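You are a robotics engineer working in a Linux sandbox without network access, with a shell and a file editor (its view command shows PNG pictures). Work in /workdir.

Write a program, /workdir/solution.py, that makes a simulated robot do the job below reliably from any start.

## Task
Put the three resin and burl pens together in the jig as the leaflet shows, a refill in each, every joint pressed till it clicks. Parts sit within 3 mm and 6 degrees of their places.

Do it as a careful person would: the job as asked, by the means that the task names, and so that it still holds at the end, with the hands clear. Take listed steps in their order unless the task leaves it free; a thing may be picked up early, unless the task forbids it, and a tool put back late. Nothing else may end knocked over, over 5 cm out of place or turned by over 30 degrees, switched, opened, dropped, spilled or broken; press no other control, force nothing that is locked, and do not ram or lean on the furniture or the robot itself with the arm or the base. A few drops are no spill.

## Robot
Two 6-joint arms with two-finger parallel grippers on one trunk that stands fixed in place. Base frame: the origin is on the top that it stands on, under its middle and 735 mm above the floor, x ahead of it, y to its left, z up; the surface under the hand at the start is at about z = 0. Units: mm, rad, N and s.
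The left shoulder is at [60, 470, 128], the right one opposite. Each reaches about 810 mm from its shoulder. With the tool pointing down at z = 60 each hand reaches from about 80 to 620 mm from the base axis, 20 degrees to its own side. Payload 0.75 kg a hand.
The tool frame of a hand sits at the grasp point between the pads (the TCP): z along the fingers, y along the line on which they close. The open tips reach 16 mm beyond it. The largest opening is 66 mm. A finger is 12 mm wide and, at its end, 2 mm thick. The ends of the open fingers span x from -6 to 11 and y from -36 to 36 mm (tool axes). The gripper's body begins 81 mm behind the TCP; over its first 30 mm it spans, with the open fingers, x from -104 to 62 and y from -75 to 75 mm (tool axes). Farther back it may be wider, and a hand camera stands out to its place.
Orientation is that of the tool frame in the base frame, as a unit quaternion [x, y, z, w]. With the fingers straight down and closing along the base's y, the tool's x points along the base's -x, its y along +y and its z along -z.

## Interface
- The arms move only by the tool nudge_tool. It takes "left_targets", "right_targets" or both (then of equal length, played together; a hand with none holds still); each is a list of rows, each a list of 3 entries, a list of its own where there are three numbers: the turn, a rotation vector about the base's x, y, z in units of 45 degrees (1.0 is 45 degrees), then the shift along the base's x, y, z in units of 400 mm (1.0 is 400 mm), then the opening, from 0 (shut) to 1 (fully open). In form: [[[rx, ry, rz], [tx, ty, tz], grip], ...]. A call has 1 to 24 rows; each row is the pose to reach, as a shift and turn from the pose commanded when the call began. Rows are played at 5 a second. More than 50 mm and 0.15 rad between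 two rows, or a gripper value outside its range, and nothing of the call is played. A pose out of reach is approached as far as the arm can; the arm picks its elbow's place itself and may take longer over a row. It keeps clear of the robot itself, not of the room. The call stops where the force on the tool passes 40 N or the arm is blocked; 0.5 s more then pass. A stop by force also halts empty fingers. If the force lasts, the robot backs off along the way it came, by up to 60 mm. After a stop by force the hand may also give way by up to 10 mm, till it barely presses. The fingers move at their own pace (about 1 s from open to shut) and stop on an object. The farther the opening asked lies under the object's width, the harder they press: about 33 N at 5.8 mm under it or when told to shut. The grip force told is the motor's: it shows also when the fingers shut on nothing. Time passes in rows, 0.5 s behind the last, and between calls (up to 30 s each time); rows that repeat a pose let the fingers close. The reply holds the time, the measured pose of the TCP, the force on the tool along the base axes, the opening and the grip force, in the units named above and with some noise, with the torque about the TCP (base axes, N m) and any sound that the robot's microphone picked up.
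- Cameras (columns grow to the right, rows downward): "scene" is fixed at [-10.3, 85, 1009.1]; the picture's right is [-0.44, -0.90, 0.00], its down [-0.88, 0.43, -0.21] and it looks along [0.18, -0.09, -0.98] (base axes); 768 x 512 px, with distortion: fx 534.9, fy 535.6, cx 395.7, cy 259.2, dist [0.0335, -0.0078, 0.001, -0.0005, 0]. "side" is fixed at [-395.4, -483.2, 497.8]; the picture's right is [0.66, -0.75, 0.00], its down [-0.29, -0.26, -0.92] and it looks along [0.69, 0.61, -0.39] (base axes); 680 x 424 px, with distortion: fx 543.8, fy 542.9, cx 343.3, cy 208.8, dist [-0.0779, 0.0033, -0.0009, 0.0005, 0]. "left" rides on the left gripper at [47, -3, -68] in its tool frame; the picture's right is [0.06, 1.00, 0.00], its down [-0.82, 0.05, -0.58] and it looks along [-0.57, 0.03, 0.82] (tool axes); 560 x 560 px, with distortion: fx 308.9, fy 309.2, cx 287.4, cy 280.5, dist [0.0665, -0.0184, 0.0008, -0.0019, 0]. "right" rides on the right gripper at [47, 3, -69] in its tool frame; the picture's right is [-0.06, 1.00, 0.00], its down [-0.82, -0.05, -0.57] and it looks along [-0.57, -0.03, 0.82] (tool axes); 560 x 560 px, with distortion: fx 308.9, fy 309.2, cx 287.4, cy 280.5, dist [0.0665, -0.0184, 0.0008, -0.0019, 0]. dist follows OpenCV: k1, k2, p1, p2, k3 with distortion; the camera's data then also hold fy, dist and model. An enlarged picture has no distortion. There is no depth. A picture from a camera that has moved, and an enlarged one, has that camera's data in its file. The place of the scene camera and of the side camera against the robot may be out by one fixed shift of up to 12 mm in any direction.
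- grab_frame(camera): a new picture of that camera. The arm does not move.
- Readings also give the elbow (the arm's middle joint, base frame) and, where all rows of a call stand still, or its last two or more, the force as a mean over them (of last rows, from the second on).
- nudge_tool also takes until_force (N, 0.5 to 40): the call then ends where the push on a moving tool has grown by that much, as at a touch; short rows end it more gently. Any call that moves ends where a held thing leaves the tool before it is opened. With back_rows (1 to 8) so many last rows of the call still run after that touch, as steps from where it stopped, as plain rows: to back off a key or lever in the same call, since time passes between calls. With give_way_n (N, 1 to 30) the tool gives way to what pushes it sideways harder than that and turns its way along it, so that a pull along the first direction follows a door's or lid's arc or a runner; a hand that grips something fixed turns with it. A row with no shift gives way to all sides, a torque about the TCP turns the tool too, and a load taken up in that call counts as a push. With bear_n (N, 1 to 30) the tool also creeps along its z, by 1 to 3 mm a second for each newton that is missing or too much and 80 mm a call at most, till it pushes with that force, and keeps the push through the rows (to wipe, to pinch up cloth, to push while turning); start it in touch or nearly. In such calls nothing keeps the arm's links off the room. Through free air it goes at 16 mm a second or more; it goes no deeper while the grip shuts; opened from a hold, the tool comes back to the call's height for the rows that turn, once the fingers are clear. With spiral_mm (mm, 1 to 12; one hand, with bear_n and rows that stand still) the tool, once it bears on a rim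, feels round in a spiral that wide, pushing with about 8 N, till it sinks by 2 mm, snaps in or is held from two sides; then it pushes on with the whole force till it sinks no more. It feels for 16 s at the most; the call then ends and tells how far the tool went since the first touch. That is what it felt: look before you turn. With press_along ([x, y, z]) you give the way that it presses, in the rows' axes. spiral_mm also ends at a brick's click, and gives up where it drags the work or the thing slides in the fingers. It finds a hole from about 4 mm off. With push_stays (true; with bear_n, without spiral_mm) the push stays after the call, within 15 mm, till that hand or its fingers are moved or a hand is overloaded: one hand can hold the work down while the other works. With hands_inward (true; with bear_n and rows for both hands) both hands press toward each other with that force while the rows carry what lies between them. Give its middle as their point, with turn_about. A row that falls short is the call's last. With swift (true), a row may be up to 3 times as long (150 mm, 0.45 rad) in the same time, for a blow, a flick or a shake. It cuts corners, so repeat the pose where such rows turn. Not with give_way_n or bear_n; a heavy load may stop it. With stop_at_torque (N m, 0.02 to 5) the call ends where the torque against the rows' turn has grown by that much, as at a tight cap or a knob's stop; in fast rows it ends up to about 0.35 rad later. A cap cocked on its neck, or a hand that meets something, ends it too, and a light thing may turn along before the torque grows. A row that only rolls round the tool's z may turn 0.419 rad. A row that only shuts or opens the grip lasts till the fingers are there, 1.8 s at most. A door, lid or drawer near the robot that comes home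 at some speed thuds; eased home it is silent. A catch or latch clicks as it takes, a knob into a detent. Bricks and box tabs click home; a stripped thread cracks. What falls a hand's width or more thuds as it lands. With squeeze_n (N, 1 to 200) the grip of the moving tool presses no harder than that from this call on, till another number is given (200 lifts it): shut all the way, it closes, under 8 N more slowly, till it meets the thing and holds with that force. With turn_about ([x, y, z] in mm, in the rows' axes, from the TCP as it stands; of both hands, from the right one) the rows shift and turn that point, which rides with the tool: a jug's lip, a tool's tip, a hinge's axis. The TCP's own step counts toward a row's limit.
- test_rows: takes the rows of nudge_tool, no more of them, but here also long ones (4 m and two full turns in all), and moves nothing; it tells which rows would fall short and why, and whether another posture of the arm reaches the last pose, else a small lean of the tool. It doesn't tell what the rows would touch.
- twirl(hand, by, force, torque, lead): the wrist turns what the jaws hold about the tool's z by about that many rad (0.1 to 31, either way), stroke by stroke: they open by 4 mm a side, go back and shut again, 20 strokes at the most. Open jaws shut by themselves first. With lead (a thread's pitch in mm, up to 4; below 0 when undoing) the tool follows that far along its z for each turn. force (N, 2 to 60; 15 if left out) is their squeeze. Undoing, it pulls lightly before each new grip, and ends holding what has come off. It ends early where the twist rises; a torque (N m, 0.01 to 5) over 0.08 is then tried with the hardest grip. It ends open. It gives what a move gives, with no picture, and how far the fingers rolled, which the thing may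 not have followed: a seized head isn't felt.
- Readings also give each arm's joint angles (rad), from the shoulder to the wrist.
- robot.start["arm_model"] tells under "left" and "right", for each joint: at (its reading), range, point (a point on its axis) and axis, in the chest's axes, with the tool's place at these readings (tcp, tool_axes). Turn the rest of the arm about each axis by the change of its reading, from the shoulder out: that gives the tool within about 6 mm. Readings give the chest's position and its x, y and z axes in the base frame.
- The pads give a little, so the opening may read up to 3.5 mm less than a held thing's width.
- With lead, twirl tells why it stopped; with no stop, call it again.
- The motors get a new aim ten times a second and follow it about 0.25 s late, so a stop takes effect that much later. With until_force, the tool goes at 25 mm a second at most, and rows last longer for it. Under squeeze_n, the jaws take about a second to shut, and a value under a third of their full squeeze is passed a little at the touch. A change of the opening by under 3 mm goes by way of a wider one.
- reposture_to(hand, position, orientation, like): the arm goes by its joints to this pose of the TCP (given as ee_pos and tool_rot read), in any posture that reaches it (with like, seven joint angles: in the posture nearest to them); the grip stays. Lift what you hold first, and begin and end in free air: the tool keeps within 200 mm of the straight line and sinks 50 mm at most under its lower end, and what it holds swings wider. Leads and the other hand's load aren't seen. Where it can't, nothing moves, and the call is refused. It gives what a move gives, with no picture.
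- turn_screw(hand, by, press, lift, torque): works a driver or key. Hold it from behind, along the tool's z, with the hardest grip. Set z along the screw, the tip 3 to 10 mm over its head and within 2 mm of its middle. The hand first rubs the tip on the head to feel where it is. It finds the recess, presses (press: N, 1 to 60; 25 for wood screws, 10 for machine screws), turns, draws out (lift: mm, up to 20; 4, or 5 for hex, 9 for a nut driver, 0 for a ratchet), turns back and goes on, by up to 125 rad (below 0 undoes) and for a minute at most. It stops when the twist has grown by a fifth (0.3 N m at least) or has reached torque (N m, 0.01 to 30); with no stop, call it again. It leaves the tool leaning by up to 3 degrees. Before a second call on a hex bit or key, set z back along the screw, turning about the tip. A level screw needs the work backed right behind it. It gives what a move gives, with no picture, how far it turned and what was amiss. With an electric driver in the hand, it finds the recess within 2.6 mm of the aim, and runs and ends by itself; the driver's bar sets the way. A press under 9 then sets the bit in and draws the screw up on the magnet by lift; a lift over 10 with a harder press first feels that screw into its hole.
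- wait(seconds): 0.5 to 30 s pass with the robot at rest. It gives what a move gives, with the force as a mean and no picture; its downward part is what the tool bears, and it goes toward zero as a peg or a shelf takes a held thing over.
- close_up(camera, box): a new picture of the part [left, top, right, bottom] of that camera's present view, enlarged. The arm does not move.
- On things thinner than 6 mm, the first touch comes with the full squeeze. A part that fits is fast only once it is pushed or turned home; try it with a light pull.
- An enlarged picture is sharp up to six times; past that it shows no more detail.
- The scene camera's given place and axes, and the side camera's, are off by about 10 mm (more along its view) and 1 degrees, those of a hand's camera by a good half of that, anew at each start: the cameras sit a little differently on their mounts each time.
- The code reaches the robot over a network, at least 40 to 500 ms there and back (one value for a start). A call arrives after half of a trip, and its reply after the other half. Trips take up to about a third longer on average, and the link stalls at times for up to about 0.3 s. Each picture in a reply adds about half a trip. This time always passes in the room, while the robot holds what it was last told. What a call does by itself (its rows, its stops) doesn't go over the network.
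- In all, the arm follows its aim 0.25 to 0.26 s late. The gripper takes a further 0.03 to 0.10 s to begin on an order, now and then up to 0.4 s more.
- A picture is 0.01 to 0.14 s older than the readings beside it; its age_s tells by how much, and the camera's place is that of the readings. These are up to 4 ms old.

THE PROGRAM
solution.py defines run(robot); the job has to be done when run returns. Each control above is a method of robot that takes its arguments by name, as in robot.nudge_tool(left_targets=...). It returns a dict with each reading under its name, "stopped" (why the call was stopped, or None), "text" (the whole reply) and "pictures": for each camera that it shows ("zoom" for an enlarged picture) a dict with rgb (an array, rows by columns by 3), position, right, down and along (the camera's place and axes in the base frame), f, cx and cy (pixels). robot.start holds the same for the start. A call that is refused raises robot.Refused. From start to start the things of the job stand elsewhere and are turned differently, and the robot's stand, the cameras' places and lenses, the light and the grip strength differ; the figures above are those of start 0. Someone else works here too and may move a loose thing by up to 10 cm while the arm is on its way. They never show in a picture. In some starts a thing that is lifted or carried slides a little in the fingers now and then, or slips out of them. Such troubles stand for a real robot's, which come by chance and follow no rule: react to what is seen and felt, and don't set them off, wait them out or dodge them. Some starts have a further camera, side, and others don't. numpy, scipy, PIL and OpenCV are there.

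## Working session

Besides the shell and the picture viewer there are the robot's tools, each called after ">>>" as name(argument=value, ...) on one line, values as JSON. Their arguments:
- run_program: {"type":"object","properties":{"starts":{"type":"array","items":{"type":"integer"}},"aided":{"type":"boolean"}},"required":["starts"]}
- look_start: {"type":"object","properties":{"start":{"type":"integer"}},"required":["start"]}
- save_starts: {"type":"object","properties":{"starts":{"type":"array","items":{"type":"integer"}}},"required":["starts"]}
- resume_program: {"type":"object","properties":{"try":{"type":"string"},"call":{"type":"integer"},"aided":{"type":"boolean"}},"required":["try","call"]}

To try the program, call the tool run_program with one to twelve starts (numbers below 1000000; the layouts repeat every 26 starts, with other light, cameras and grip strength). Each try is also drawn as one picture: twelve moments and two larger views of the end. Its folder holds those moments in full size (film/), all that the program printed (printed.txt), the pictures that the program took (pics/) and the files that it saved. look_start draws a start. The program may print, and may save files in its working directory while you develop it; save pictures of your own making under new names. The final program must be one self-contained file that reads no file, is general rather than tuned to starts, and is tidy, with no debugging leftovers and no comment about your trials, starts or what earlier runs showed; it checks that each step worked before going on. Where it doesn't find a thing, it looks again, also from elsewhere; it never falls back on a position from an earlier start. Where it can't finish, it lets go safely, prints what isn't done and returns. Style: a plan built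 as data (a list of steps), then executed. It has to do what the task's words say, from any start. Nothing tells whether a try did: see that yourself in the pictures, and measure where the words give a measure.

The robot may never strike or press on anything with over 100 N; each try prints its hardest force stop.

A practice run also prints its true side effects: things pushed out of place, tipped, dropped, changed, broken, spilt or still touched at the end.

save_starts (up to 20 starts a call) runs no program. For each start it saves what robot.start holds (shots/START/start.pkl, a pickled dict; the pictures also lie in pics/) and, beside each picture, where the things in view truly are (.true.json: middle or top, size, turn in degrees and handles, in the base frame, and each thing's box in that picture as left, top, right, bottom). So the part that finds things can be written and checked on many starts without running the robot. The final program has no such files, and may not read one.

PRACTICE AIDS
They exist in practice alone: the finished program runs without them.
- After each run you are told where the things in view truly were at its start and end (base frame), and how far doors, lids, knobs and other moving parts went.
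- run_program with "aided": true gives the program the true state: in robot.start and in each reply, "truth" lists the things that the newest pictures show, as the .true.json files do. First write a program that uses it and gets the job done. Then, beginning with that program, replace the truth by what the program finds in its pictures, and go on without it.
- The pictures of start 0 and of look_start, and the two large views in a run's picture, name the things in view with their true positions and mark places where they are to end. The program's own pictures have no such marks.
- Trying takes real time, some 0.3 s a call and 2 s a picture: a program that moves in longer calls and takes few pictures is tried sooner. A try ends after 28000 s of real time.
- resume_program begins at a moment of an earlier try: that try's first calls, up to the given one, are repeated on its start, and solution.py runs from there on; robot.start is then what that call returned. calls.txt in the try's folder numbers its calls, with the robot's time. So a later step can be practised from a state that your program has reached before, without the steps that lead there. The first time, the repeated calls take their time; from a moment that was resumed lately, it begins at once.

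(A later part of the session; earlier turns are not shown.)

```bash
cd /workdir && cat src/c_board.py src/d_kinematics.py src/e_fingers.py src/f_shapes.py
```

```text
# ------------------------------------------------------------------------------------ the board

BOARD_TOP, JIG_TOP, HOLE_FLOOR = 18.0, 52.0, 28.0
HOLE_X, DOT_X, STATION_Y = -19.0, -43.0, (62.0, 0.0, -62.0)
RACK_X, RACK_Y = 73.0, (160.0, 212.0, 264.0)

WOODEN, GREY, DARKER, WHITE, LIGHTER = ((1, 0, -1), (-1, 0, 1), (-0.33, -0.34, -0.33), (0, 0, 1),
                                        (0.33, 0.34, 0.33))
PAINTED = (0.0, 0.0, 0.0)
WOOD_CHROMA = np.array([0.09, -0.205])

# Lower corner, upper corner, and how the block stands out from what lies round it.
BOARD = ((-109.8, -319.5, 0.0), (138.9, 319.5, BOARD_TOP), WOODEN)
RACKS = (((-87.0, 140.0, BOARD_TOP), (-59.0, 284.0, 41.2), DARKER),
         ((59.0, 140.0, BOARD_TOP), (87.0, 284.0, 29.0), DARKER),
         ((59.0, -284.0, BOARD_TOP), (87.0, -140.0, 51.8), DARKER))
JIG = (((-69.5, -104.6, BOARD_TOP), (19.4, 104.6, 25.9), GREY),
       ((-55.0, -95.0, 26.0), (5.0, 95.0, JIG_TOP), WOODEN))
LABELS = [((x - 7.05, y - 50.05, BOARD_TOP), (x + 7.05, y + 50.05, BOARD_TOP + 0.4), WHITE)
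          for x in (-98.0, -25.0, 48.0) for y in (-212.0, 212.0)]
MARKS = [((x, y, z), radius, contrast) for y in STATION_Y
         for x, z, radius, contrast in ((HOLE_X, JIG_TOP, 6.75, DARKER),
                                        (DOT_X, JIG_TOP + 0.3, 5.85, PAINTED))]


class Blocks:
    """The edges of blocks and of round marks on them.  Called with an eye, it gives their outline."""

    def __init__(self, blocks, marks=(), screens=(), gap=3.0):
        self.screens, self.rows = [*blocks, *screens], []
        sides = [(0, -1, 0), (1, 0, 0), (0, 1, 0), (-1, 0, 0)]
        for low, high, contrast in blocks:
            height = high[2] - low[2]
            ring = [(low[0], low[1]), (high[0], low[1]), (high[0], high[1]), (low[0], high[1])]
            for i, (a, b) in enumerate(zip(ring, ring[1:] + ring[:1])):
                self.line((*a, high[2]), (*b, high[2]), UP, sides[i] if height > 1 else -UP, contrast, gap)
                if height > 1:
                    self.line((*b, low[2]), (*a, low[2]), -UP, sides[i], contrast, gap)
                if height > 10:
                    self.line((*a, high[2]), (*a, low[2]), sides[i], sides[i - 1], contrast, gap)
        for middle, radius, contrast in marks:
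            for angle in np.arange(16) * math.pi / 8:
                out = np.array([math.cos(angle), math.sin(angle), 0])
                self.rows.append((middle + radius * out, np.cross(UP, out), UP, -UP, contrast))
        self.columns = [np.array(column, float) for column in zip(*self.rows)]

    def line(self, a, b, left, right, contrast, gap):
        """Add an edge with the normals of the faces to its left and to its right."""
        a, b = np.array(a, float), np.array(b, float)
        count = int(np.clip(np.linalg.norm(b - a) / gap, 3, 16 + np.linalg.norm(b - a) / gap / 6))
        self.rows.extend((a + (b - a) * (i + 0.5) / count, unit(b - a), left, right, contrast)
                         for i in range(count))

    def __call__(self, eye):
        points, tangents, left, right, contrast = self.columns
        toward = unit(eye - points)
        facing_left, facing_right = (left * toward).sum(1), (right * toward).sum(1)
        rim = ((facing_left > 0) != (facing_right > 0)) & (np.maximum(facing_left, facing_right) > 0.15)
        crease = (facing_left > 0.15) & (facing_right > 0.15) & (left[:, 2] > 0.5)
        keep = (rim | crease) & ~behind(self.screens, points, eye)
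        tangents = tangents * np.where(facing_left > 0, 1, -1)[:, None]
        contrast = np.where(crease[:, None], LIGHTER, contrast)
        return Outline(points[keep], tangents[keep], contrast[keep])


def behind(blocks, points, eye):
    """Which points the blocks hide from the eye."""
    toward = unit(eye - points) + 1e-9
    hidden = np.zeros(len(points), bool)
    for low, high, _ in blocks:
        if high[2] - low[2] > 1:
            a, b = (np.add(low, 0.3) - points) / toward, (np.subtract(high, 0.3) - points) / toward
            enter, leave = np.minimum(a, b).max(1), np.maximum(a, b).min(1)
            hidden |= (enter < leave) & (leave > 1)
    return hidden


board_outline = Blocks([BOARD, *RACKS, *LABELS], screens=JIG)
jig_outline = Blocks(JIG, MARKS)

# The leaflet leans on an easel.  Its frame has z off the sheet, x up it from the middle of its foot.
LEAFLET_SHEET, LEAFLET_SLOPE = ((6.0, -210.0, -0.1), (303.0, 210.0, 0.0), LIGHTER), 60.0
LEAFLET_PLAN = ((17.0, -181.0, -0.1), (85.5, -22.0, 0.0), DARKER)
leaflet_outline = Blocks([LEAFLET_SHEET, LEAFLET_PLAN, ((28.0, -173.5, -0.1), (74.0, -29.5, 0.0), WOODEN)])


def white_balance(picture):
    """Gains for the colours that give the board's wood its true hue, or None if little of it shows."""
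    pixels = picture.project([(x, y, BOARD_TOP) for x in (30, 110, 125) for y in range(-300, 301, 10)])
    shown = picture.shows(pixels)
    if shown.sum() < 25:
        return None
    red, blue = np.exp(WOOD_CHROMA - np.median(chroma(picture.sample(pixels[shown], picture.rgb)), axis=0))
    return np.array([red, 1, blue])


def search_board(picture, guess, trust, swing):
    """Match the board from many directions of view, up to `swing` rad off the guess."""
    def best_of(starts, reaches, count):
        matches = [match_edges(picture, board_outline, guess, trust, reaches, start) for start in starts]
        return sorted(matches, key=lambda match: -match.found)[:count]

    angles = np.linspace(-swing, swing, 2 * max(1, round(swing * picture.focal[0] / 11)) + 1)
    rough = best_of([pose(rotation=turn([a, b, 0])) @ guess for a in angles for b in angles], (10, 6), 4)
    fine = best_of([match.pose for match in rough], (6, 4, 3, 2), 1)[0]
    return best_of([fine.pose @ pose((0, along, 0)) for along in range(-60, 61, 6)], (6, 4, 3, 2), 1)[0]


def peaks(score, count, apart):
    """(value, row, column) of the highest peaks of a map, at least `apart` cells from each other."""
    score, found = score.astype(np.float32), []
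    for _ in range(count):
        _, value, _, (column, row) = cv2.minMaxLoc(score)
        found.append((value, row, column))
        cv2.circle(score, (column, row), apart, -1e9, -1)
    return found


def find_board(picture):
    """Pose of the board in the base frame, or None.  Sets the picture's pose in the board's frame."""
    cell = 4.0
    x, y = np.meshgrid(np.arange(-200, 1000, cell), np.arange(-900, 900, cell), indexing="ij")
    picture.pose = picture.told
    pixels = picture.project(np.stack([x, y, np.full_like(x, BOARD_TOP)], -1))
    colour = picture.sample(pixels)
    warmth, shown = colour[..., 0] - colour[..., 2], picture.shows(pixels)
    plan = (np.clip(warmth - np.median(warmth[shown]), -5, 40) * shown).astype(np.float32)
    u, v = np.meshgrid(*[np.arange(-360, 361, cell)] * 2, indexing="ij")
    candidates = []
    for yaw in np.radians(np.arange(-60, 61, 3)):
        bx, by = u * math.cos(yaw) + v * math.sin(yaw), v * math.cos(yaw) - u * math.sin(yaw)
        wood, rim = ((bx > BOARD[0][0] - margin) & (bx < BOARD[1][0] + margin)
                     & (np.abs(by) < BOARD[1][1] + margin) for margin in (0, 24))
        template = (wood / wood.sum() - (rim & ~wood) / (rim & ~wood).sum()).astype(np.float32)
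        candidates += [(score, pose((x[i, j], y[i, j], 0), turn([0, 0, yaw])))
                       for score, i, j in peaks(cv2.filter2D(plan, -1, template), 3, 6)]
    candidates.sort(key=lambda candidate: -candidate[0])
    guesses = [inverse(picture.told) @ board @ pose((along, across, 0)) for _, board in candidates[:4]
               for along in (-20, 0, 20) for across in (-50, -25, 0, 25, 50)]
    best = max((match_edges(picture, board_outline, guess, spread((1, 1, 5), 20), (12, 8, 5, 3, 2, 2))
                for guess in guesses), key=lambda match: match.found)
    note("board", best.found, best.expected)  # DEV
    if best.share < 0.4 or best.found < 120:
        return None
    picture.pose = inverse(best.pose)
    return level(picture.told @ best.pose)


# ------------------------------------------------------------------------------------ the arms

MOVING_JOINTS = [0, 1, 3, 4, 5, 6]


class Linkage:
    """An arm with a spherical wrist.  At zero angles it points straight up."""

    def __init__(self, model, chest):
        at, points, axes, limits = (np.array(model[key], float)[MOVING_JOINTS]
                                    for key in ("at", "point", "axis", "range"))
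        undone, upright_points, upright_axes = np.eye(4), [], []
        for angle, point, axis in zip(at, points, unit(axes)):
            upright_points.append(carry(undone, point))
            upright_axes.append(undone[:3, :3] @ axis)
            undone = undone @ pose(point) @ pose(rotation=turn(-angle * axis)) @ pose(-point)
        self.signs = np.sign(np.sum(upright_axes, axis=1))
        self.limits = np.sort(limits * self.signs[:, None], axis=1)
        self.shoulder = upright_points[1] + np.round(chest)
        self.upper = upright_points[2] - upright_points[1]
        self.fore = upright_points[4][2] - upright_points[2][2]
        self.hand = carry(undone, model["tcp"])[2] - upright_points[4][2]

    def frames(self, q):
        """The frame of each link, and last that of the tool, in the base frame."""
        offsets = (self.shoulder, (0, 0, 0), (self.upper[0], 0, self.upper[2]), (0, 0, self.fore),
                   (0, 0, 0), (0, 0, self.hand))
        frame, frames = np.eye(4), []
        for i, (angle, offset) in enumerate(zip(q, offsets)):
            c, s = math.cos(angle), math.sin(angle)
            about_z = i in (0, 3, 5)
            frame = frame @ pose(offset, [[c, -s, 0], [s, c, 0], [0, 0, 1]] if about_z
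                                 else [[c, 0, s], [0, 1, 0], [-s, 0, c]])
            frames.append(frame)
        return frames

    def tool(self, q):
        return self.frames(q)[-1]

    def angles(self, tool):
        """Joint angles for a tool pose, elbow up, or None if it lies too far."""
        wrist = tool[:3, 3] - self.hand * tool[:3, 2] - self.shoulder
        upper, bend = math.hypot(self.upper[0], self.upper[2]), math.atan2(self.upper[0], self.upper[2])
        span = np.linalg.norm(wrist)
        cosine = (span ** 2 - upper ** 2 - self.fore ** 2) / (2 * upper * self.fore)
        if abs(cosine) > 0.9995:
            return None
        elbow = math.acos(cosine)
        swing = math.atan2(wrist[1], wrist[0])
        lift = (math.atan2(math.hypot(wrist[0], wrist[1]), wrist[2]) - bend
                - math.atan2(self.fore * math.sin(elbow), upper + self.fore * cosine))
        rest = turn([0, -(lift + elbow + bend), 0]) @ turn([0, 0, -swing]) @ tool[:3, :3]
        return np.array([swing, lift, elbow + bend, math.atan2(rest[1, 2], rest[0, 2]),
                         math.acos(np.clip(rest[2, 2], -1, 1)), math.atan2(rest[2, 1], -rest[2, 0])])

    def slopes(self, q, point):
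        """How a point of the tool moves with each joint, in mm per rad."""
        frames = self.frames(q)
        place = carry(frames[-1], point)
        return np.column_stack([np.cross(frame[:3, 2 if i in (0, 3, 5) else 1], place - frame[:3, 3])
                                for i, frame in enumerate(frames)])

    def slack(self, q):
        """How far (rad) the angles stay from the joints' ends and from stretched postures."""
        if q is None:
            return -1.0
        stretched = q[2] - math.atan2(self.upper[0], self.upper[2]) - 0.15
        return min((q - self.limits[:, 0]).min(), (self.limits[:, 1] - q).min(), stretched,
                   q[4] - 0.25)

    def leverage(self, q):
        """Gravity's moment about each joint, in units of the hand's weight times a metre."""
        frames = self.frames(q)
        elbow, wrist, tip = (frames[i][:3, 3] for i in (2, 3, 5))
        masses = ((0.6 * elbow + 0.4 * self.shoulder, 0.9, 1), ((elbow + wrist) / 2, 0.8, 2),
                  ((wrist + tip) / 2, 1.0, 5))
        moments = np.zeros(6)
        for i, frame in enumerate(frames):
            axis = frame[:3, 2 if i in (0, 3, 5) else 1]
            for place, weight, last_joint in masses:
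                if i <= last_joint:
                    arm = place - frame[:3, 3]
                    moments[i] += weight * (arm[0] * axis[1] - arm[1] * axis[0]) / 1000
        return moments


class Calibration:
    """Kalman estimate of where an arm's tool and camera truly are, given its motor angles."""

    JOINTS, SAG, MOUNT, BASE = slice(0, 6), slice(6, 12), slice(12, 18), slice(18, 24)
    SIGMA = np.r_[[0.04] * 6, [0.015] * 6, [0.012] * 3, 5, 5, 10, 0.002, 0.002, 0.02, 20.0, 20.0, 2.0]
    STEPS = SIGMA * 1e-3

    def __init__(self, linkage, base, mount):
        self.linkage, self.base, self.told_mount = linkage, base, mount
        self.state = np.zeros(24)
        self.covariance = np.diag(self.SIGMA ** 2)

    def mount(self, state=None):
        return stepped(self.told_mount, (self.state if state is None else state)[self.MOUNT])

    def origin(self, state=None):
        return stepped(self.base, (self.state if state is None else state)[self.BASE])

    def errors(self, q, state):
        return state[self.JOINTS] + state[self.SAG] * self.linkage.leverage(q)

    def tool(self, q, state=None):
        state = self.state if state is None else state
        return self.origin(state) @ self.linkage.tool(q + self.errors(q, state))

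    def camera(self, q, state=None):
        return self.tool(q, state) @ self.mount(state)

    def angles(self, tool):
        """The motor angles that truly put the tool there, or None."""
        q = self.linkage.angles(inverse(self.origin()) @ tool)
        return None if q is None else q - self.errors(q, self.state)

    def travelled(self, angles):
        """Let the estimate age as the joints turn."""
        self.covariance[self.JOINTS, self.JOINTS] += np.diag(2e-8 + 3e-6 * np.abs(angles))

    def predict(self, model):
        """A pose that depends on the state, its slopes, and the information matrix of it."""
        now = model(self.state)
        slopes = np.column_stack([step_between(now, model(self.state + step))
                                  for step in np.diag(self.STEPS)]) / self.STEPS
        floor = np.linalg.inv(spread(0.05, 0.1))
        return now, slopes, np.linalg.inv(slopes @ self.covariance @ slopes.T + floor)

    def correct(self, model, match):
        """Take in a match that began from `predict(model)`."""
        now, slopes, trust = self.predict(model)
        gain = self.covariance @ slopes.T @ trust
        self.state = self.state + gain @ step_between(now, match.pose)
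        narrowed = np.linalg.inv(trust) - np.linalg.inv(trust + match.information)
        self.covariance = self.covariance - gain @ narrowed @ gain.T


TIP_Z, TIP_X = 16.0, (-1.4, 8.6)


def finger_corners(opening):
    """One finger's outline as the hand's camera sees it, from its outer side round to its inner."""
    front, back = (np.array([x, opening / 2, TIP_Z]) for x in TIP_X[::-1])
    outer = front + (0, 1.6, 0)
    return np.array([outer + 30 * np.array([0.2, 0.432, -1]), outer, front, back,
                     back + 45 * np.array([-0.355, 0.097, -1])])


def finger_outline(opening):
    corners, points, tangents = finger_corners(opening), [], []
    for side in (1, -1):
        for a, b, count in zip(corners, corners[1:], (20, 3, 10, 25)):
            for share in np.arange(1, count + 1) / (count + 1):
                points.append((a + (b - a) * share) * (1, side, 1))
                tangents.append(unit(b - a) * (side, 1, side))
    return Outline(np.array(points), np.array(tangents), np.tile(DARKER, (len(points), 1)))


def hide_fingers(picture, mount, opening):
    corners = finger_corners(opening)
    solid = np.vstack([corners, corners[1] + 60 * np.array([0.2, 0.432, -1]),
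                       corners[3] + 75 * np.array([-0.355, 0.097, -1]),
                       corners[3] + 75 * np.array([-0.355, 0.4, -1])])
    for side in (1, -1):
        picture.hide(picture.pixels(carry(inverse(mount), solid * (1, side, 1))), picture.focal[0] / 130)


# ------------------------------------------------------------------------------------ the parts

class Shape:
    """A turned part: (height, radius) from its lower end to its upper, the bores of its ends, the
    heights of lines round it, the block of a clip, and the heights between which it mirrors."""

    def __init__(self, profile, bores=(0.0, 0.0), lines=(), clip=None, mirrors=(0, 0)):
        self.profile, self.bores, self.lines, self.clip = np.array(profile, float), bores, lines, clip
        self.mirrors = mirrors
        self.length, self.radius = self.profile[-1, 0], self.profile[:, 1].max()

    def radius_at(self, heights):
        return np.interp(heights, *self.profile.T, left=0, right=0)

    def covers(self, points, eye):
        """Which points the part hides from the eye; both are given in the part's frame."""
        steps = np.r_[0.5, 1, 2, 3:40:1.5, 40:160:4]
        path = points[:, None] + unit(eye - points)[:, None] * steps[:, None]
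        return (np.hypot(path[..., 0], path[..., 1]) < self.radius_at(path[..., 2]) - 0.25).any(1)

    def surface(self, low=-99.0, high=999.0):
        """Points on the part's surface between two heights."""
        heights = np.linspace(max(low, 0), min(high, self.length), 9)
        angles = np.linspace(0, 2 * math.pi, 12, endpoint=False)
        return np.array([(radius * math.cos(angle), radius * math.sin(angle), height)
                         for height, radius in zip(heights, self.radius_at(heights)) for angle in angles])

    def outline(self, eye, floor=-99.0):
        """The edges that show from the eye, where all below a height is hidden."""
        gap = min(1.5, self.radius / 4)
        ring = np.vstack([(0, 0), self.profile, (self.length, 0)])
        run = np.diff(ring, axis=0)
        normals = unit(np.column_stack([run[:, 0], -run[:, 1]]))
        far, bearing = math.hypot(eye[0], eye[1]) + 1e-6, math.atan2(eye[1], eye[0])
        pieces = []

        def add(angles, z, r, along, keep, contrast=PAINTED):
            c, s, zero = np.cos(angles), np.sin(angles), np.zeros_like(angles)
            tangents = np.column_stack([along[0] * c - along[1] * s, along[0] * s + along[1] * c,
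                                        along[2] + zero])
            points = np.column_stack([r * c, r * s, z + zero])
            pieces.append((points[keep], tangents[keep], np.tile(contrast, (keep.sum(), 1))))

        for (z, r), (dz, dr) in zip(ring, run):
            cosine = (r + dr / dz * (eye[2] - z)) / far if dz > 1.2 else 2.0
            if abs(cosine) < 0.98:
                shares = np.arange(0.5, max(1, round(dz / gap))) / max(1, round(dz / gap))
                for side in (1, -1):
                    add(np.full(len(shares), bearing + side * math.acos(cosine)), z + dz * shares,
                        r + dr * shares, side * unit(np.array([dr, 0, dz])), shares > 0)
        for (z, r), below, above in zip(self.profile, normals, normals[1:]):
            corner = below[0] * above[1] - below[1] * above[0]
            if corner > 0.15 and r > 0.5:
                angles = np.linspace(0, 2 * math.pi, round(6 * r / gap) + 6, endpoint=False)
                facing = [n[0] * (far * np.cos(angles - bearing) - r) + n[1] * (eye[2] - z) > 0
                          for n in (below, above)]
                add(angles, z, r, (0, 1, 0), facing[0] | facing[1] if corner > 0.5 else facing[0] != facing[1])
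        for z in self.lines:
            angles = bearing + np.linspace(-1.1, 1.1, 9)
            add(angles, z, self.radius_at(z), (0, 1, 0), far * np.cos(angles - bearing) > self.radius)
        for z, bore, side in ((0.0, self.bores[0], -1), (self.length, self.bores[1], 1)):
            if bore and side * (eye[2] - z) > 0.15 * far:
                angles = np.linspace(0, 2 * math.pi, 24, endpoint=False)
                add(angles, z, bore, (0, side, 0), angles >= 0, DARKER)
        if self.clip:
            clip = Blocks([self.clip], gap=gap)(eye)
            pieces.append((clip.points, clip.tangents, 0 * clip.contrast))
        points, tangents, contrast = (np.vstack(column) for column in zip(*pieces))
        shown = (~self.covers(points, eye) & ~behind([self.clip] if self.clip else [], points, eye)
                 & ((points[:, 2] <= self.mirrors[0]) | (points[:, 2] >= self.mirrors[1]))
                 & ((points[:, 2] > floor) | (np.hypot(*points[:, :2].T) > self.radius + 1)))
        return Outline(points[shown], tangents[shown], contrast[shown])


@dataclass(frozen=True)
class Kind:
    name: str
    shape: Shape
    seat: float           # height of its lower end in the finished pen
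    entry: float          # how far above its seat it meets the pen
    tight: float          # how far above its seat the pressing begins; 0 if it is just set in
    pinches: tuple        # heights at which it may be held, the best first
    shoulder: float = 0   # what lies below this height ends up inside the pen
    resin: tuple = None   # the heights between which it is resin
    rack: tuple = None    # x, sign of y, and z of its places on the board, and how deep it sits there


NIB = Kind("nib", Shape([(0, 1.9), (12, 6.0), (16, 6.45), (28.2, 6.6), (28.21, 7.0), (34, 7.0),
                         (34.01, 4.2), (40.5, 4.2), (42, 3.6)], (0, 3.0)),
           HOLE_FLOOR, 24, 0, (32.5,), rack=(-RACK_X, 1, 20.0, 21.2))
LONG = Kind("long barrel", Shape([(0, 6.95), (14, 7.58), (28, 7.98), (43, 8.05), (58, 7.77)], (4.5, 4.5)),
            62, 8, 8, (42, 34, 51, 24, 14), resin=(0, 43))
BAND = Kind("band", Shape([(0, 3.6), (1.5, 4.2), (8, 4.2), (8.01, 7.8), (9.5, 8.3), (18.5, 8.3), (20, 7.8),
                           (20.01, 4.2), (32.5, 4.2), (34, 3.6)], (3.0, 3.0), (11.9, 12.85, 15.9, 16.85)),
            112, 8, 8, (15.5, 18), 8, rack=(RACK_X, 1, 21.0, 8.0))
REFILL = Kind("refill", Shape([(0, 0.5), (3.5, 1.2), (5.3, 2.6), (90, 2.6), (97.3, 2.6), (98, 1.9)],
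                              lines=(90,), mirrors=(9, 90)),
              62, 84, 0, (70, 50, 40), rack=(RACK_X, -1, 22.0, 30.0))
SHORT = Kind("short barrel", Shape([(0, 7.8), (14, 8.08), (28, 7.8), (42, 7.0)], (4.5, 4.5)),
             132, 28, 14, (27, 35, 18, 10), resin=(10, 42))
CAP = Kind("clip cap", Shape([(0, 3.6), (1.5, 4.2), (8, 4.2), (8.01, 7.2), (16.7, 7.2), (20.1, 6.0), (22, 0.1)],
                             clip=((-10.65, -2.2, -23), (-8.6, 2.2, 12.7), PAINTED)),
           166, 31, 8, (14.5,), 8, rack=(-RACK_X, -1, 47.3, 8.0))


@dataclass(eq=False)
class Part:
    kind: Kind
    colour: str
    pose: np.ndarray = None    # z along its axis, from its lower end; None while it is missing
    last: tuple = (0, 0, 0)    # where it was before it went missing
    racked: bool = False
    fitted: bool = False

    def __str__(self):
        return f"{self.colour} {self.kind.name}"

    @property
    def lying(self):
        return lean(self.pose) > 45

    @property
    def middle(self):
        return carry(self.pose, (0, 0, self.kind.shape.length / 2))

    def surface(self):
        return carry(self.pose, self.kind.shape.surface())
```

```bash
cd /workdir && cat src/g_arm.py src/h_sight.py src/i_space.py
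```

```text
# ------------------------------------------------------------------------------------ moving

class Trouble(Exception):
    """Something did not go as planned; the step may be tried again."""


STIFFNESS = np.array([43.0, 265.0, 227.0, 78.0, 45.0, 10.4])   # of the joints, N m per rad
FRICTION = np.array([4.5, 10.0, 5.5, 2.5, 3.0, 4.5]) * 1e-3    # how far they trail, rad
NIMBLE = np.array([1.0, 0.6, 1.0, 3.0, 3.0, 0.0]) * 1e-3       # their shares in a fine correction
WIDEST = 66.0
PINCH = np.array([3.3, 0.0, 12.0])   # the point of the tool that is put on a part's axis


class Servo:
    """Learns how far each soft joint's command has to lead: for gravity, always, and for friction."""

    def __init__(self):
        self.gains = np.column_stack([-5 / STIFFNESS, np.zeros(6), FRICTION])
        self.covariance = np.array([np.diag(np.square([2 / stiffness, 0.002, 0.3 * friction]))
                                    for stiffness, friction in zip(STIFFNESS, FRICTION)])

    def lead(self, leverage, direction):
        return (self.gains * np.column_stack([leverage, np.ones(6), direction])).sum(1)

    def learn(self, leverage, direction, trailed, joints):
        for j in joints:
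            terms, covariance = np.array([leverage[j], 1, direction[j]]), self.covariance[j]
            covariance[1, 1] += 0.0007 ** 2
            gain = covariance @ terms / (terms @ covariance @ terms + 0.002 ** 2)
            self.gains[j] += gain * np.clip(trailed[j] - terms @ self.gains[j], -0.012, 0.012)
            covariance -= np.outer(gain, terms @ covariance)


class Arm:
    """One arm with its hand and camera.  Poses are true ones, in the board's frame."""

    def __init__(self, robot, side):
        self.robot, self.side = robot, side
        self.linkage = Linkage(robot.start["arm_model"][side], robot.start["chest position"])
        self.servo = Servo()
        self.command = None      # the commanded joint angles, while they are known
        self.opening = WIDEST    # the commanded opening
        self.clicks = 0          # joints heard to take, less those heard to come apart
        self.calibrated = False
        self.balance = np.ones(3)
        self.read(robot.start)
        self.lens = Picture(robot.start["pictures"][side])
        mount = inverse(self.linkage.tool(self.q)) @ self.lens.told
        self.calibration = Calibration(self.linkage, pose(), mount)
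        self.calibrate_mount(self.lens)

    @property
    def tool(self):
        return self.calibration.tool(self.q)

    @property
    def camera(self):
        return self.calibration.camera(self.q)

    def angles(self, tool):
        """Joint angles for a pose, or None where the arm can't take it."""
        q = self.calibration.angles(tool)
        return q if self.linkage.slack(q) > 0 else None

    def read(self, reply):
        self.joints = list(reply[f"{self.side}_joint angles"])
        self.width = reply[f"{self.side}_width"]
        self.refine(reply[f"{self.side}_ee_pos"])

    def refine(self, position):
        """Refine the coarse readings of the joints by the finer one of the tool's place."""
        q = np.array(self.joints)[MOVING_JOINTS] * self.linkage.signs
        slopes = self.linkage.slopes(q, (0, 0, 0))
        miss = position - self.linkage.tool(q)[:3, 3]
        self.q = q + slopes.T @ np.linalg.solve(slopes @ slopes.T + 200 ** 2 * np.eye(3), miss)

    def lead(self, q, direction=np.zeros(6)):
        return self.servo.lead(self.linkage.leverage(q), direction)

    def anchor(self):
        """Command the pose that the arm is in, so that later shifts start from a known command."""
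        if self.command is None:
            command = self.q + self.lead(self.q)
            tool = self.linkage.tool(command)
            self.read(self.robot.reposture_to(
                hand=self.side, position=tool[:3, 3].tolist(), like=self.joints,
                orientation=Rotation.from_matrix(tool[:3, :3]).as_quat().tolist()))
            self.command = command

    def play(self, commands):
        for first in range(0, len(commands), 24):
            self.anchor()
            batch, before, start = commands[first:first + 24], self.q, self.linkage.tool(self.command)
            rows = [[(turn_vector(tool[:3, :3] @ start[:3, :3].T) / (math.pi / 4)).tolist(),
                     ((tool - start)[:3, 3] / 400).tolist(), self.opening / WIDEST]
                    for tool in map(self.linkage.tool, batch)]
            reply = self.robot.nudge_tool(**{f"{self.side}_targets": rows})
            self.read(reply)
            note("play", self, reply, batch)  # DEV
            self.calibration.travelled(self.q - before)
            heard = " ".join(re.findall("heard: (.*)", reply["text"]))
            self.clicks += heard.count("snap") + heard.count("click") - heard.count("pop")
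            changed = any(words in reply["text"] for words in ("now the measured", "out of reach"))
            self.command = None if changed or reply["stopped"] else batch[-1]
            if reply["stopped"]:
                raise Trouble(f"the {self.side} arm was stopped ({reply['stopped']})")

    def follow(self, path, free=True):
        """Go along joint angles, leading each joint by what gravity and friction take from it."""
        points, commands = [self.q, *path], []
        for k, q in enumerate(path):
            ahead = points[min(k + 4, len(path))] - points[max(0, min(k, len(path) - 8))]
            direction = np.clip(ahead / 0.002, -1, 1)
            commands.append(q + self.lead(q, direction))
        self.play(commands + commands[-1:] * 2 + [path[-1] + self.lead(path[-1])])
        if free:
            moved = (np.abs(direction) == 1) & ((self.q - points[0]) * direction > 0.004)
            note("learn", self, direction, commands[-1] - self.q, moved, self.lead(self.q, direction), points[0])  # DEV
            self.servo.learn(self.linkage.leverage(self.q), direction, commands[-1] - self.q,
                             np.flatnonzero(moved))

    def between(self, start, end, eased=False):
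        """Joint angles from start to end, close enough together to be played as rows."""
        count = 4 if eased else 1
        while True:
            shares = np.linspace(0, 1, count + 1)
            path = start + np.outer((1 - np.cos(math.pi * shares)) / 2 if eased else shares, end - start)
            tools = [self.linkage.tool(q) for q in path]
            steps = np.array([step_between(a, b) for a, b in zip(tools, tools[1:])])
            excess = max(np.linalg.norm(steps[:, 3:], axis=1).max() / 38,
                         np.linalg.norm(steps[:, :3], axis=1).max() / 0.12)
            if excess <= 1:
                return list(path[1:])
            count = math.ceil(count * excess)

    def line(self, goal, pace=3.0, free=True):
        """Move the tool straight to a pose, by `pace` mm a row."""
        start = self.tool
        step = step_between(start, goal)
        count = math.ceil(max(np.linalg.norm(step[3:]), 200 * np.linalg.norm(step[:3]), 3 * pace) / pace)
        path = [self.calibration.angles(blend(start, goal, k / count)) for k in range(1, count + 1)]
        if any(q is None for q in path) or np.abs(np.diff([self.q, *path], axis=0)).max() > 0.3:
            raise Trouble(f"the {self.side} arm can't go straight there")
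        self.follow(path, free)

    def slopes(self, q, point):
        return self.calibration.origin()[:3, :3] @ self.linkage.slopes(q, point)

    def inch(self, step, eagerness=1.0):
        """Turn some joints by a small step, while the others stand still."""
        self.anchor()
        direction = np.sign(step) * (np.abs(step) > 0.0005)
        rest = np.where(direction != 0, self.q + self.lead(self.q), self.command)
        friction = (self.lead(self.q, direction) - self.lead(self.q)) * eagerness
        step = step * np.abs(direction)
        shares = np.linspace(0, 1, 3 + int(np.abs(step).max() / 0.003))
        self.play([rest + 0.6 * friction] + [rest + friction + share * step for share in (*shares[1:], 1, 1)]
                  + [rest + step])

    def lift_step(self, height):
        """The step of the shoulder alone that lifts the tool so far."""
        return np.eye(6)[1] * height / self.slopes(self.q, PINCH)[2, 1]

    def settle(self, goal, point=PINCH, aside=0.7, upward=1.3):
        """Bring a point of the tool to where the goal has it.  Tells whether it got near enough."""
        eagerness, weights = np.ones(6), np.array([1, 1, 0.3])
        for tries in range(15):
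            miss, before = carry(goal, point) - carry(self.tool, point), self.q
            note("settle", miss)  # DEV
            easing = 1 + max(0, tries - 8) / 10
            near = np.linalg.norm(miss[:2]) < aside * easing
            if near and abs(miss[2]) < upward * easing:
                return True
            if np.linalg.norm(miss[:2]) > 5:
                self.line(shifted(goal, UP * max(0, -miss[2])), 1.0)
                continue
            if near or abs(miss[2]) > upward + 1:
                step = self.lift_step(0.8 * miss[2])
            else:
                slopes = weights[:, None] * self.slopes(self.q, point) * NIMBLE
                step = NIMBLE * (slopes.T @ np.linalg.solve(slopes @ slopes.T + 0.04 * np.eye(3), miss * weights))
            self.inch(step, eagerness)
            done, asked = (self.q - before) * np.sign(step), np.abs(step)
            eagerness += (asked > 0.0005) * (0.2 * (done < 0.3 * asked) - 0.2 * (done > asked + 0.002))
        return False

    def bear(self, goal, point, force, extra=0.0):
        """Push with a force (N, a vector) at a point of the tool, which is to stay at the goal.

        Returns by how much the joints miss the goal; `extra` is added to their commands.
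        """
        q = self.calibration.angles(goal)
        if q is None:
            raise Trouble(f"the {self.side} arm can't press there")
        twist = force @ self.slopes(q, point) / 1000 / STIFFNESS
        command = q + self.lead(q, np.clip(twist / 0.004, -1, 1) * (0, 1, 0.7, 0, 0, 0)) + twist + extra
        self.anchor()
        halfway = (self.command + command) / 2
        self.play(self.between(self.command, halfway) + self.between(halfway, command))
        return q - self.q

    def grip(self, opening):
        self.opening = opening
        self.anchor()
        self.play([self.command] * 2)

    def picture(self, box=None):
        reply = (self.robot.grab_frame(camera=self.side) if box is None
                 else self.robot.close_up(camera=self.side, box=[float(edge) for edge in box]))
        picture = Picture(reply["pictures"][self.side if box is None else "zoom"], self.balance)
        self.refine((picture.told @ inverse(self.calibration.told_mount))[:3, 3])
        picture.pose = self.camera
        hide_fingers(picture, self.calibration.mount(), self.width)
        note("picture", self, picture, box)  # DEV
        return picture

    def close_up(self, points):
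        """An enlarged picture of these points."""
        pixels = self.lens.pixels(carry(inverse(self.camera), points))
        low, high = np.clip([pixels.min(0), pixels.max(0)], 0, self.lens.size)
        half = np.clip((high - low).max() / 2 + 12, self.lens.size.min() / 12, self.lens.size.min() / 2 - 1)
        middle = np.clip((low + high) / 2, half, self.lens.size - 1 - half)
        return self.picture([*(middle - half), *(middle + half)])

    def calibrate_mount(self, picture):
        """Learn how the camera sits on the hand from where it sees the fingers."""
        def fingers(state):
            return inverse(self.calibration.mount(state))

        outline = finger_outline(self.width)
        guess, _, trust = self.calibration.predict(fingers)
        matches = [match_edges(picture, lambda eye: outline, guess, trust, (20, 12, 6, 3, 2),
                               shifted(guess, (x, y, z)))
                   for x in (-8, 0, 8) for y in (-8, 0, 8) for z in range(-28, 29, 7)]
        note("fingers", self.side, max(m.share for m in matches))  # DEV
        self.calibration.correct(fingers, max(matches, key=lambda match: match.found))

    def look(self):
        """A picture by which the arm is calibrated against the board."""
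        def board(state):
            return inverse(self.calibration.camera(self.q, state))

        picture = self.picture()
        guess, _, trust = self.calibration.predict(board)
        match = match_edges(picture, board_outline, guess, trust, (10, 6, 4, 3, 2))
        if not self.calibrated or match.share < 0.7:
            match = search_board(picture, guess, trust, 0.05 if self.calibrated else 0.16)
        before = self.tool  # DEV
        if match.share > 0.3 and match.found > (30 if self.calibrated else 80):
            self.calibration.correct(board, match)
            picture.pose = self.camera
            balance = white_balance(picture)
            if balance is not None:
                balance = self.balance + (balance - self.balance) * (0.2 if self.calibrated else 1)
                picture.smooth *= balance / self.balance
                self.balance = balance
            self.calibrated = True
        note("look", self, picture, match, step_between(before, self.tool))  # DEV
        return picture


# ------------------------------------------------------------------------------------ recognising

# A resin's chroma (u, v) lies where a * u + b * v + c is positive for each of its rows.
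RESINS = {"teal": ((-1, -0.46, -0.07), (-1, 0, 0.03), (-0.35, -1, 0.08), (0, 1, 0.33)),
          "red": ((1, 0.5, -0.13), (1, 0, -0.15), (0.25, -1, 0.02), (0, 1, 0.42)),
          "purple": ((0.5, 1, -0.11), (1, -0.1, -0.01), (-0.6, 1, 0.05))}
WORK_AREA = ((-215.0, -440.0), (260.0, 440.0))


def tint(rgb, colour):
    """Positive where pixels have a resin's colour."""
    rows = np.array(RESINS[colour], np.float32)
    return (chroma(rgb) @ rows[:, :2].T + rows[:, 2]).min(-1)


def resin_mask(picture, colour):
    soft = cv2.GaussianBlur(picture.smooth, (0, 0), 0.5 + picture.focal[0] / 1000)
    mask = (tint(soft, colour) > 0) & (soft.max(-1) > 35) & (picture.hidden == 0)
    return cv2.morphologyEx(mask.astype(np.uint8), cv2.MORPH_CLOSE, np.ones((3, 3)))


def blobs(mask, least):
    """Middle pixels of the mask's patches, the largest first."""
    _, _, stats, middles = cv2.connectedComponentsWithStats(mask)
    areas = stats[1:, cv2.CC_STAT_AREA]
    return [middles[1 + i] for i in np.argsort(-areas) if areas[i] >= least]


def colour_of(picture, points):
    """The middling colour of those points that the picture shows, or None if it shows few."""
    pixels = picture.project(points)
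    shown = picture.shows(pixels)
    return np.median(picture.sample(pixels[shown]), axis=0) if shown.mean() > 0.8 else None


def is_blue(picture, frame):
    """Whether the end of a refill at this pose shows its blue."""
    colour = colour_of(picture, carry(frame, REFILL.shape.surface(91.5, 96.5) * (0.6, 0.6, 1)))
    return colour is not None and chroma(colour)[0] < 0.05 and chroma(colour) @ (-1, 1) > 0.25


def grounds(point, slack=7.0):
    """The heights on which a thing may rest at a place."""
    outside = np.maximum(np.subtract(BOARD[0], point), np.subtract(point, BOARD[1]))[:2].max()
    return [height for height, possible in ((0.0, outside > -slack), (BOARD_TOP, outside < slack))
            if possible]


def lying_pose(shape, middle, heading):
    """A part on its side, its x pointing up."""
    axis = turn(UP * math.radians(heading))[:, 0]
    return advanced(frame_along(middle, axis, UP), -shape.length / 2)


def rest_trust(kind, lying, wander):
    """How well a resting part's pose is known, if it may have wandered so many millimetres."""
    if lying:
        return spread((4 * wander, 2, 0.1), (0.7, wander, wander), (0, 0, kind.shape.length / 2))
    return spread((0.4, 0.4, 0.1), (wander, wander, 0.7))


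def resin_overlap(picture, mask, kind, frame):
    """Share of the resin in the picture and of the resin of a barrel at this pose that coincide."""
    shape = kind.shape
    expected = picture.patch(picture.project(carry(frame, shape.surface(*kind.resin))))
    burl = (kind.resin[1], shape.length) if kind.resin[0] == 0 else (0, kind.resin[0])
    toward = carry(inverse(frame), picture.pose[:3, 3])[2] - np.mean(kind.resin)
    if toward * (np.mean(burl) - np.mean(kind.resin)) > 0:
        expected &= 1 - picture.patch(picture.project(carry(frame, shape.surface(*burl))))
    expected = (expected > 0) & (picture.hidden == 0)
    _, labels = cv2.connectedComponents(mask)
    seen = np.isin(labels, labels[expected]) & (mask > 0)
    return (seen & expected).sum() / max((seen | expected).sum(), 1)


def recognise(picture, pixel, kind, colour):
    """How well (0 to 1) a part of this kind explains what shows round a pixel, and its pose."""
    shape, guesses = kind.shape, []
    marked = np.mean(kind.resin) if kind.resin else shape.length / 2
    for ground in (0.0, BOARD_TOP):
        upright, flat = (picture.on_level(pixel, ground + height)[0] for height in (marked, shape.radius))
        if kind.resin and ground in grounds(upright, 12):
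            guesses.append(pose((*upright[:2], ground)))
        if ground in grounds(flat, 12):
            guesses += [advanced(lying_pose(shape, flat, heading), shape.length / 2 - marked)
                        for heading in range(0, 360, 10)]
    mask = resin_mask(picture, colour) if kind.resin else None

    def overlap(frame):
        return resin_overlap(picture, mask, kind, frame) if kind.resin else 1.0

    slid = []
    for guess in guesses:
        trust = rest_trust(kind, lean(guess) > 45, 4) + spread(0.1, 1e3)
        score, start = slide(picture, shape.outline, inverse(picture.pose) @ guess, trust)
        slid.append((score + 0.2 * (lean(guess) < 45), picture.pose @ start))
    slid.sort(key=lambda scored: -scored[0])
    best = (0.0, None)
    for _, start in sorted(slid[:8], key=lambda scored: -scored[0] * overlap(scored[1]))[:3]:
        match = locate(picture, shape.outline, start, rest_trust(kind, lean(start) > 45, 1.5))
        if match.expected > 40 and min(abs(match.pose[2, 3] - ground - shape.radius * (lean(start) > 45))
                                       for ground in grounds(Part(kind, colour, match.pose).middle)) < 5:
            best = max(best, (match.share * min(1, overlap(match.pose) / 0.8), match.pose),
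                       key=lambda scored: scored[0])
    return best


def leaflet_pose(x, y, yaw):
    return pose((x, y, 0), turn(UP * math.radians(yaw)) @ turn([0, -math.radians(LEAFLET_SLOPE), 0]))


def find_leaflet(picture):
    """The best match of the leaflet, found by the wooden patch in its plan of the jig."""
    usual, patch = leaflet_pose(190, 0, 0), np.mean(LEAFLET_PLAN[:2], axis=0)
    up, across = np.meshgrid(np.arange(-60.0, 180, 3), np.arange(-480.0, 480, 3), indexing="ij")
    pixels = picture.project(carry(usual, np.stack([up, across, 0 * up], -1)))
    warmth = np.clip(chroma(picture.sample(pixels)) @ (1, -1), 0, 0.6) * picture.shows(pixels)
    score = 1.8 * cv2.blur(warmth, (46, 14)) - 1.8 * cv2.blur(warmth, (58, 26))
    trust = spread((0.2, 0.2, 3), (10, 10, 0.7), patch, usual[:3, :3].T)
    guesses = []
    for _, i, j in peaks(score, 3, 12):
        for frame in (leaflet_pose(0, 0, yaw) for yaw in range(-20, 21, 5)):
            middle = carry(frame, patch)
            guesses.append(shifted(frame, picture.on_level(pixels[i, j], middle[2])[0] - middle))
    return max((locate(picture, leaflet_outline, guess, trust, worth=50) for guess in guesses),
               key=lambda match: match.found)


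# ------------------------------------------------------------------------------------ keeping clear

PARKED = np.array([0.25, -0.45, 1.6, 0.0, 1.75, 0.0])   # for the left arm; the right one mirrors it
PEGS = [(0.0, side * y, 4.0, 37.0) for side in (1, -1) for y in RACK_Y]   # x, y, radius, top
POSTS = [(-RACK_X, -y, 6.8, 55.0) for y in RACK_Y]
CLUTTER_FROM, CLUTTER_TOP = 405.0, 110.0   # other things stand beyond the board's ends


def box_points(low, high, gap):
    """Points on the faces of a box."""
    axes = [np.linspace(a, b, math.ceil((b - a) / gap) + 1) for a, b in zip(low, high)]
    grid = np.stack(np.meshgrid(*axes), -1).reshape(-1, 3)
    return grid[((grid == low) | (grid == high)).any(1)]


# Rail, hand camera, the housing opposite it, and the wrist.
HAND_BODY = np.vstack([box_points((-22, -75, -111), (22, 75, -81), 15),
                       box_points((22, -18, -105), (62, 18, -64), 14),
                       box_points((-104, -24, -155), (-22, 24, -94), 17),
                       box_points((-32, -42, -235), (32, 42, -111), 22)])


def hand_points(opening):
    """Points of the hand in the tool's frame, and the room (mm) that each needs round it."""
    fingers = [(x, side * y, TIP_Z - depth) for depth in (0, 4, 9, 15, 22, 30, 40, 50, 62, 76)
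               for x in np.linspace(TIP_X[0] - 0.355 * min(depth, 60), TIP_X[1] + 0.2 * min(depth, 60), 4)
               for y in (opening / 2, opening / 2 + 1.8 + 0.432 * min(depth, 62)) for side in (1, -1)]
    room = np.r_[[0.04 * (TIP_Z - z) for _, _, z in fingers], np.full(len(HAND_BODY), 5.0)]
    return np.vstack([fingers, HAND_BODY]), room


def block(low, high, frame=np.eye(4), rounding=0.0):
    """An obstacle: its pose, half sizes, and the radius by which it is larger than these."""
    return frame @ pose(np.add(low, high) / 2), np.subtract(high, low) / 2 - rounding, rounding


def column(frame, radius, height):
    return block((-radius, -radius, 0), (radius, radius, height), frame, min(0.6 * radius, height / 2))


class Obstacles:
    def __init__(self, blocks):
        frames, self.halves, self.roundings = map(np.array, zip(*blocks))
        self.places, self.axes = frames[:, :3, 3], frames[:, :3, :3]

    def distances(self, points, which=slice(None)):
        local = (points - self.places[which, None]) @ self.axes[which]
        beyond = np.abs(local) - self.halves[which, None]
        return (np.linalg.norm(np.maximum(beyond, 0), axis=2) + np.minimum(beyond.max(2), 0)
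                - self.roundings[which, None])

    def gaps(self, arm, q, opening, load=np.zeros((0, 3))):
        """The room left between each near obstacle and the hand, its load and its forearm."""
        frames = [arm.calibration.origin() @ frame
                  for frame in arm.linkage.frames(q + arm.calibration.errors(q, arm.calibration.state))]
        points, room = HANDS[min(HANDS, key=lambda width: abs(width - opening))]
        points = np.vstack([carry(frames[5], points), carry(frames[5], load),
                            np.linspace(frames[2][:3, 3], frames[3][:3, 3], 9)])
        room = np.r_[room, np.zeros(len(load)), np.full(9, 42.0)]
        near = self.distances(points[::23]).min(1) < 90
        return np.append((self.distances(points, near) - room).min(1), 40.0)


HANDS = {opening: hand_points(opening) for opening in range(4, 67, 2)}


def raised(arm, q, height):
    """The posture with the tool at least so high, drawn in as far as its reach asks."""
    tool = arm.calibration.tool(q)
    if tool[2, 3] >= height:
        return q
    inward = unit((carry(arm.calibration.origin(), arm.linkage.shoulder) - tool[:3, 3]) * (1, 1, 0))
    for pull in range(0, 200, 15):
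        lifted = arm.angles(shifted(tool, UP * (height - tool[2, 3]) + inward * pull))
        if lifted is not None and np.abs(lifted - q).max() < 1.3:
            return lifted
    return q + (0, -(height - tool[2, 3]) / 450, 0, 0, 0, 0)


def route(arm, goal, obstacles, load):
    """Joint angles on the lowest way to the goal that keeps clear, slowing at each corner."""
    ends = [arm.q, goal]
    places = np.array([arm.calibration.tool(q)[:3, 3] for q in ends])
    spare = [obstacles.gaps(arm, q, arm.opening, load).min() - 1.5 for q in ends]

    def margin(q):
        away = np.linalg.norm(places - arm.calibration.tool(q)[:3, 3], axis=1)
        return obstacles.gaps(arm, q, arm.opening, load).min() - min(15, *(spare + 0.12 * away))

    tried = []
    for height in (0, *(places[:, 2].min() + np.array([40, 80, 125, 175, 230, 290]))):
        corners = [ends[0], raised(arm, ends[0], height), raised(arm, goal, height), goal]
        path = [q for a, b in zip(corners, corners[1:]) if np.abs(b - a).max() > 1e-6
                for q in arm.between(a, b, eased=True)] or [goal]
        tried.append((min(margin(q) for a, b in zip([arm.q, *path], path) for q in ((a + b) / 2, b)), path))
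        if tried[-1][0] >= 0:
            return path
    least, path = max(tried, key=lambda scored: scored[0])
    note("tight route", least)  # DEV
    if least < -8:
        raise Trouble(f"no clear way for the {arm.side} arm")
    return path
```

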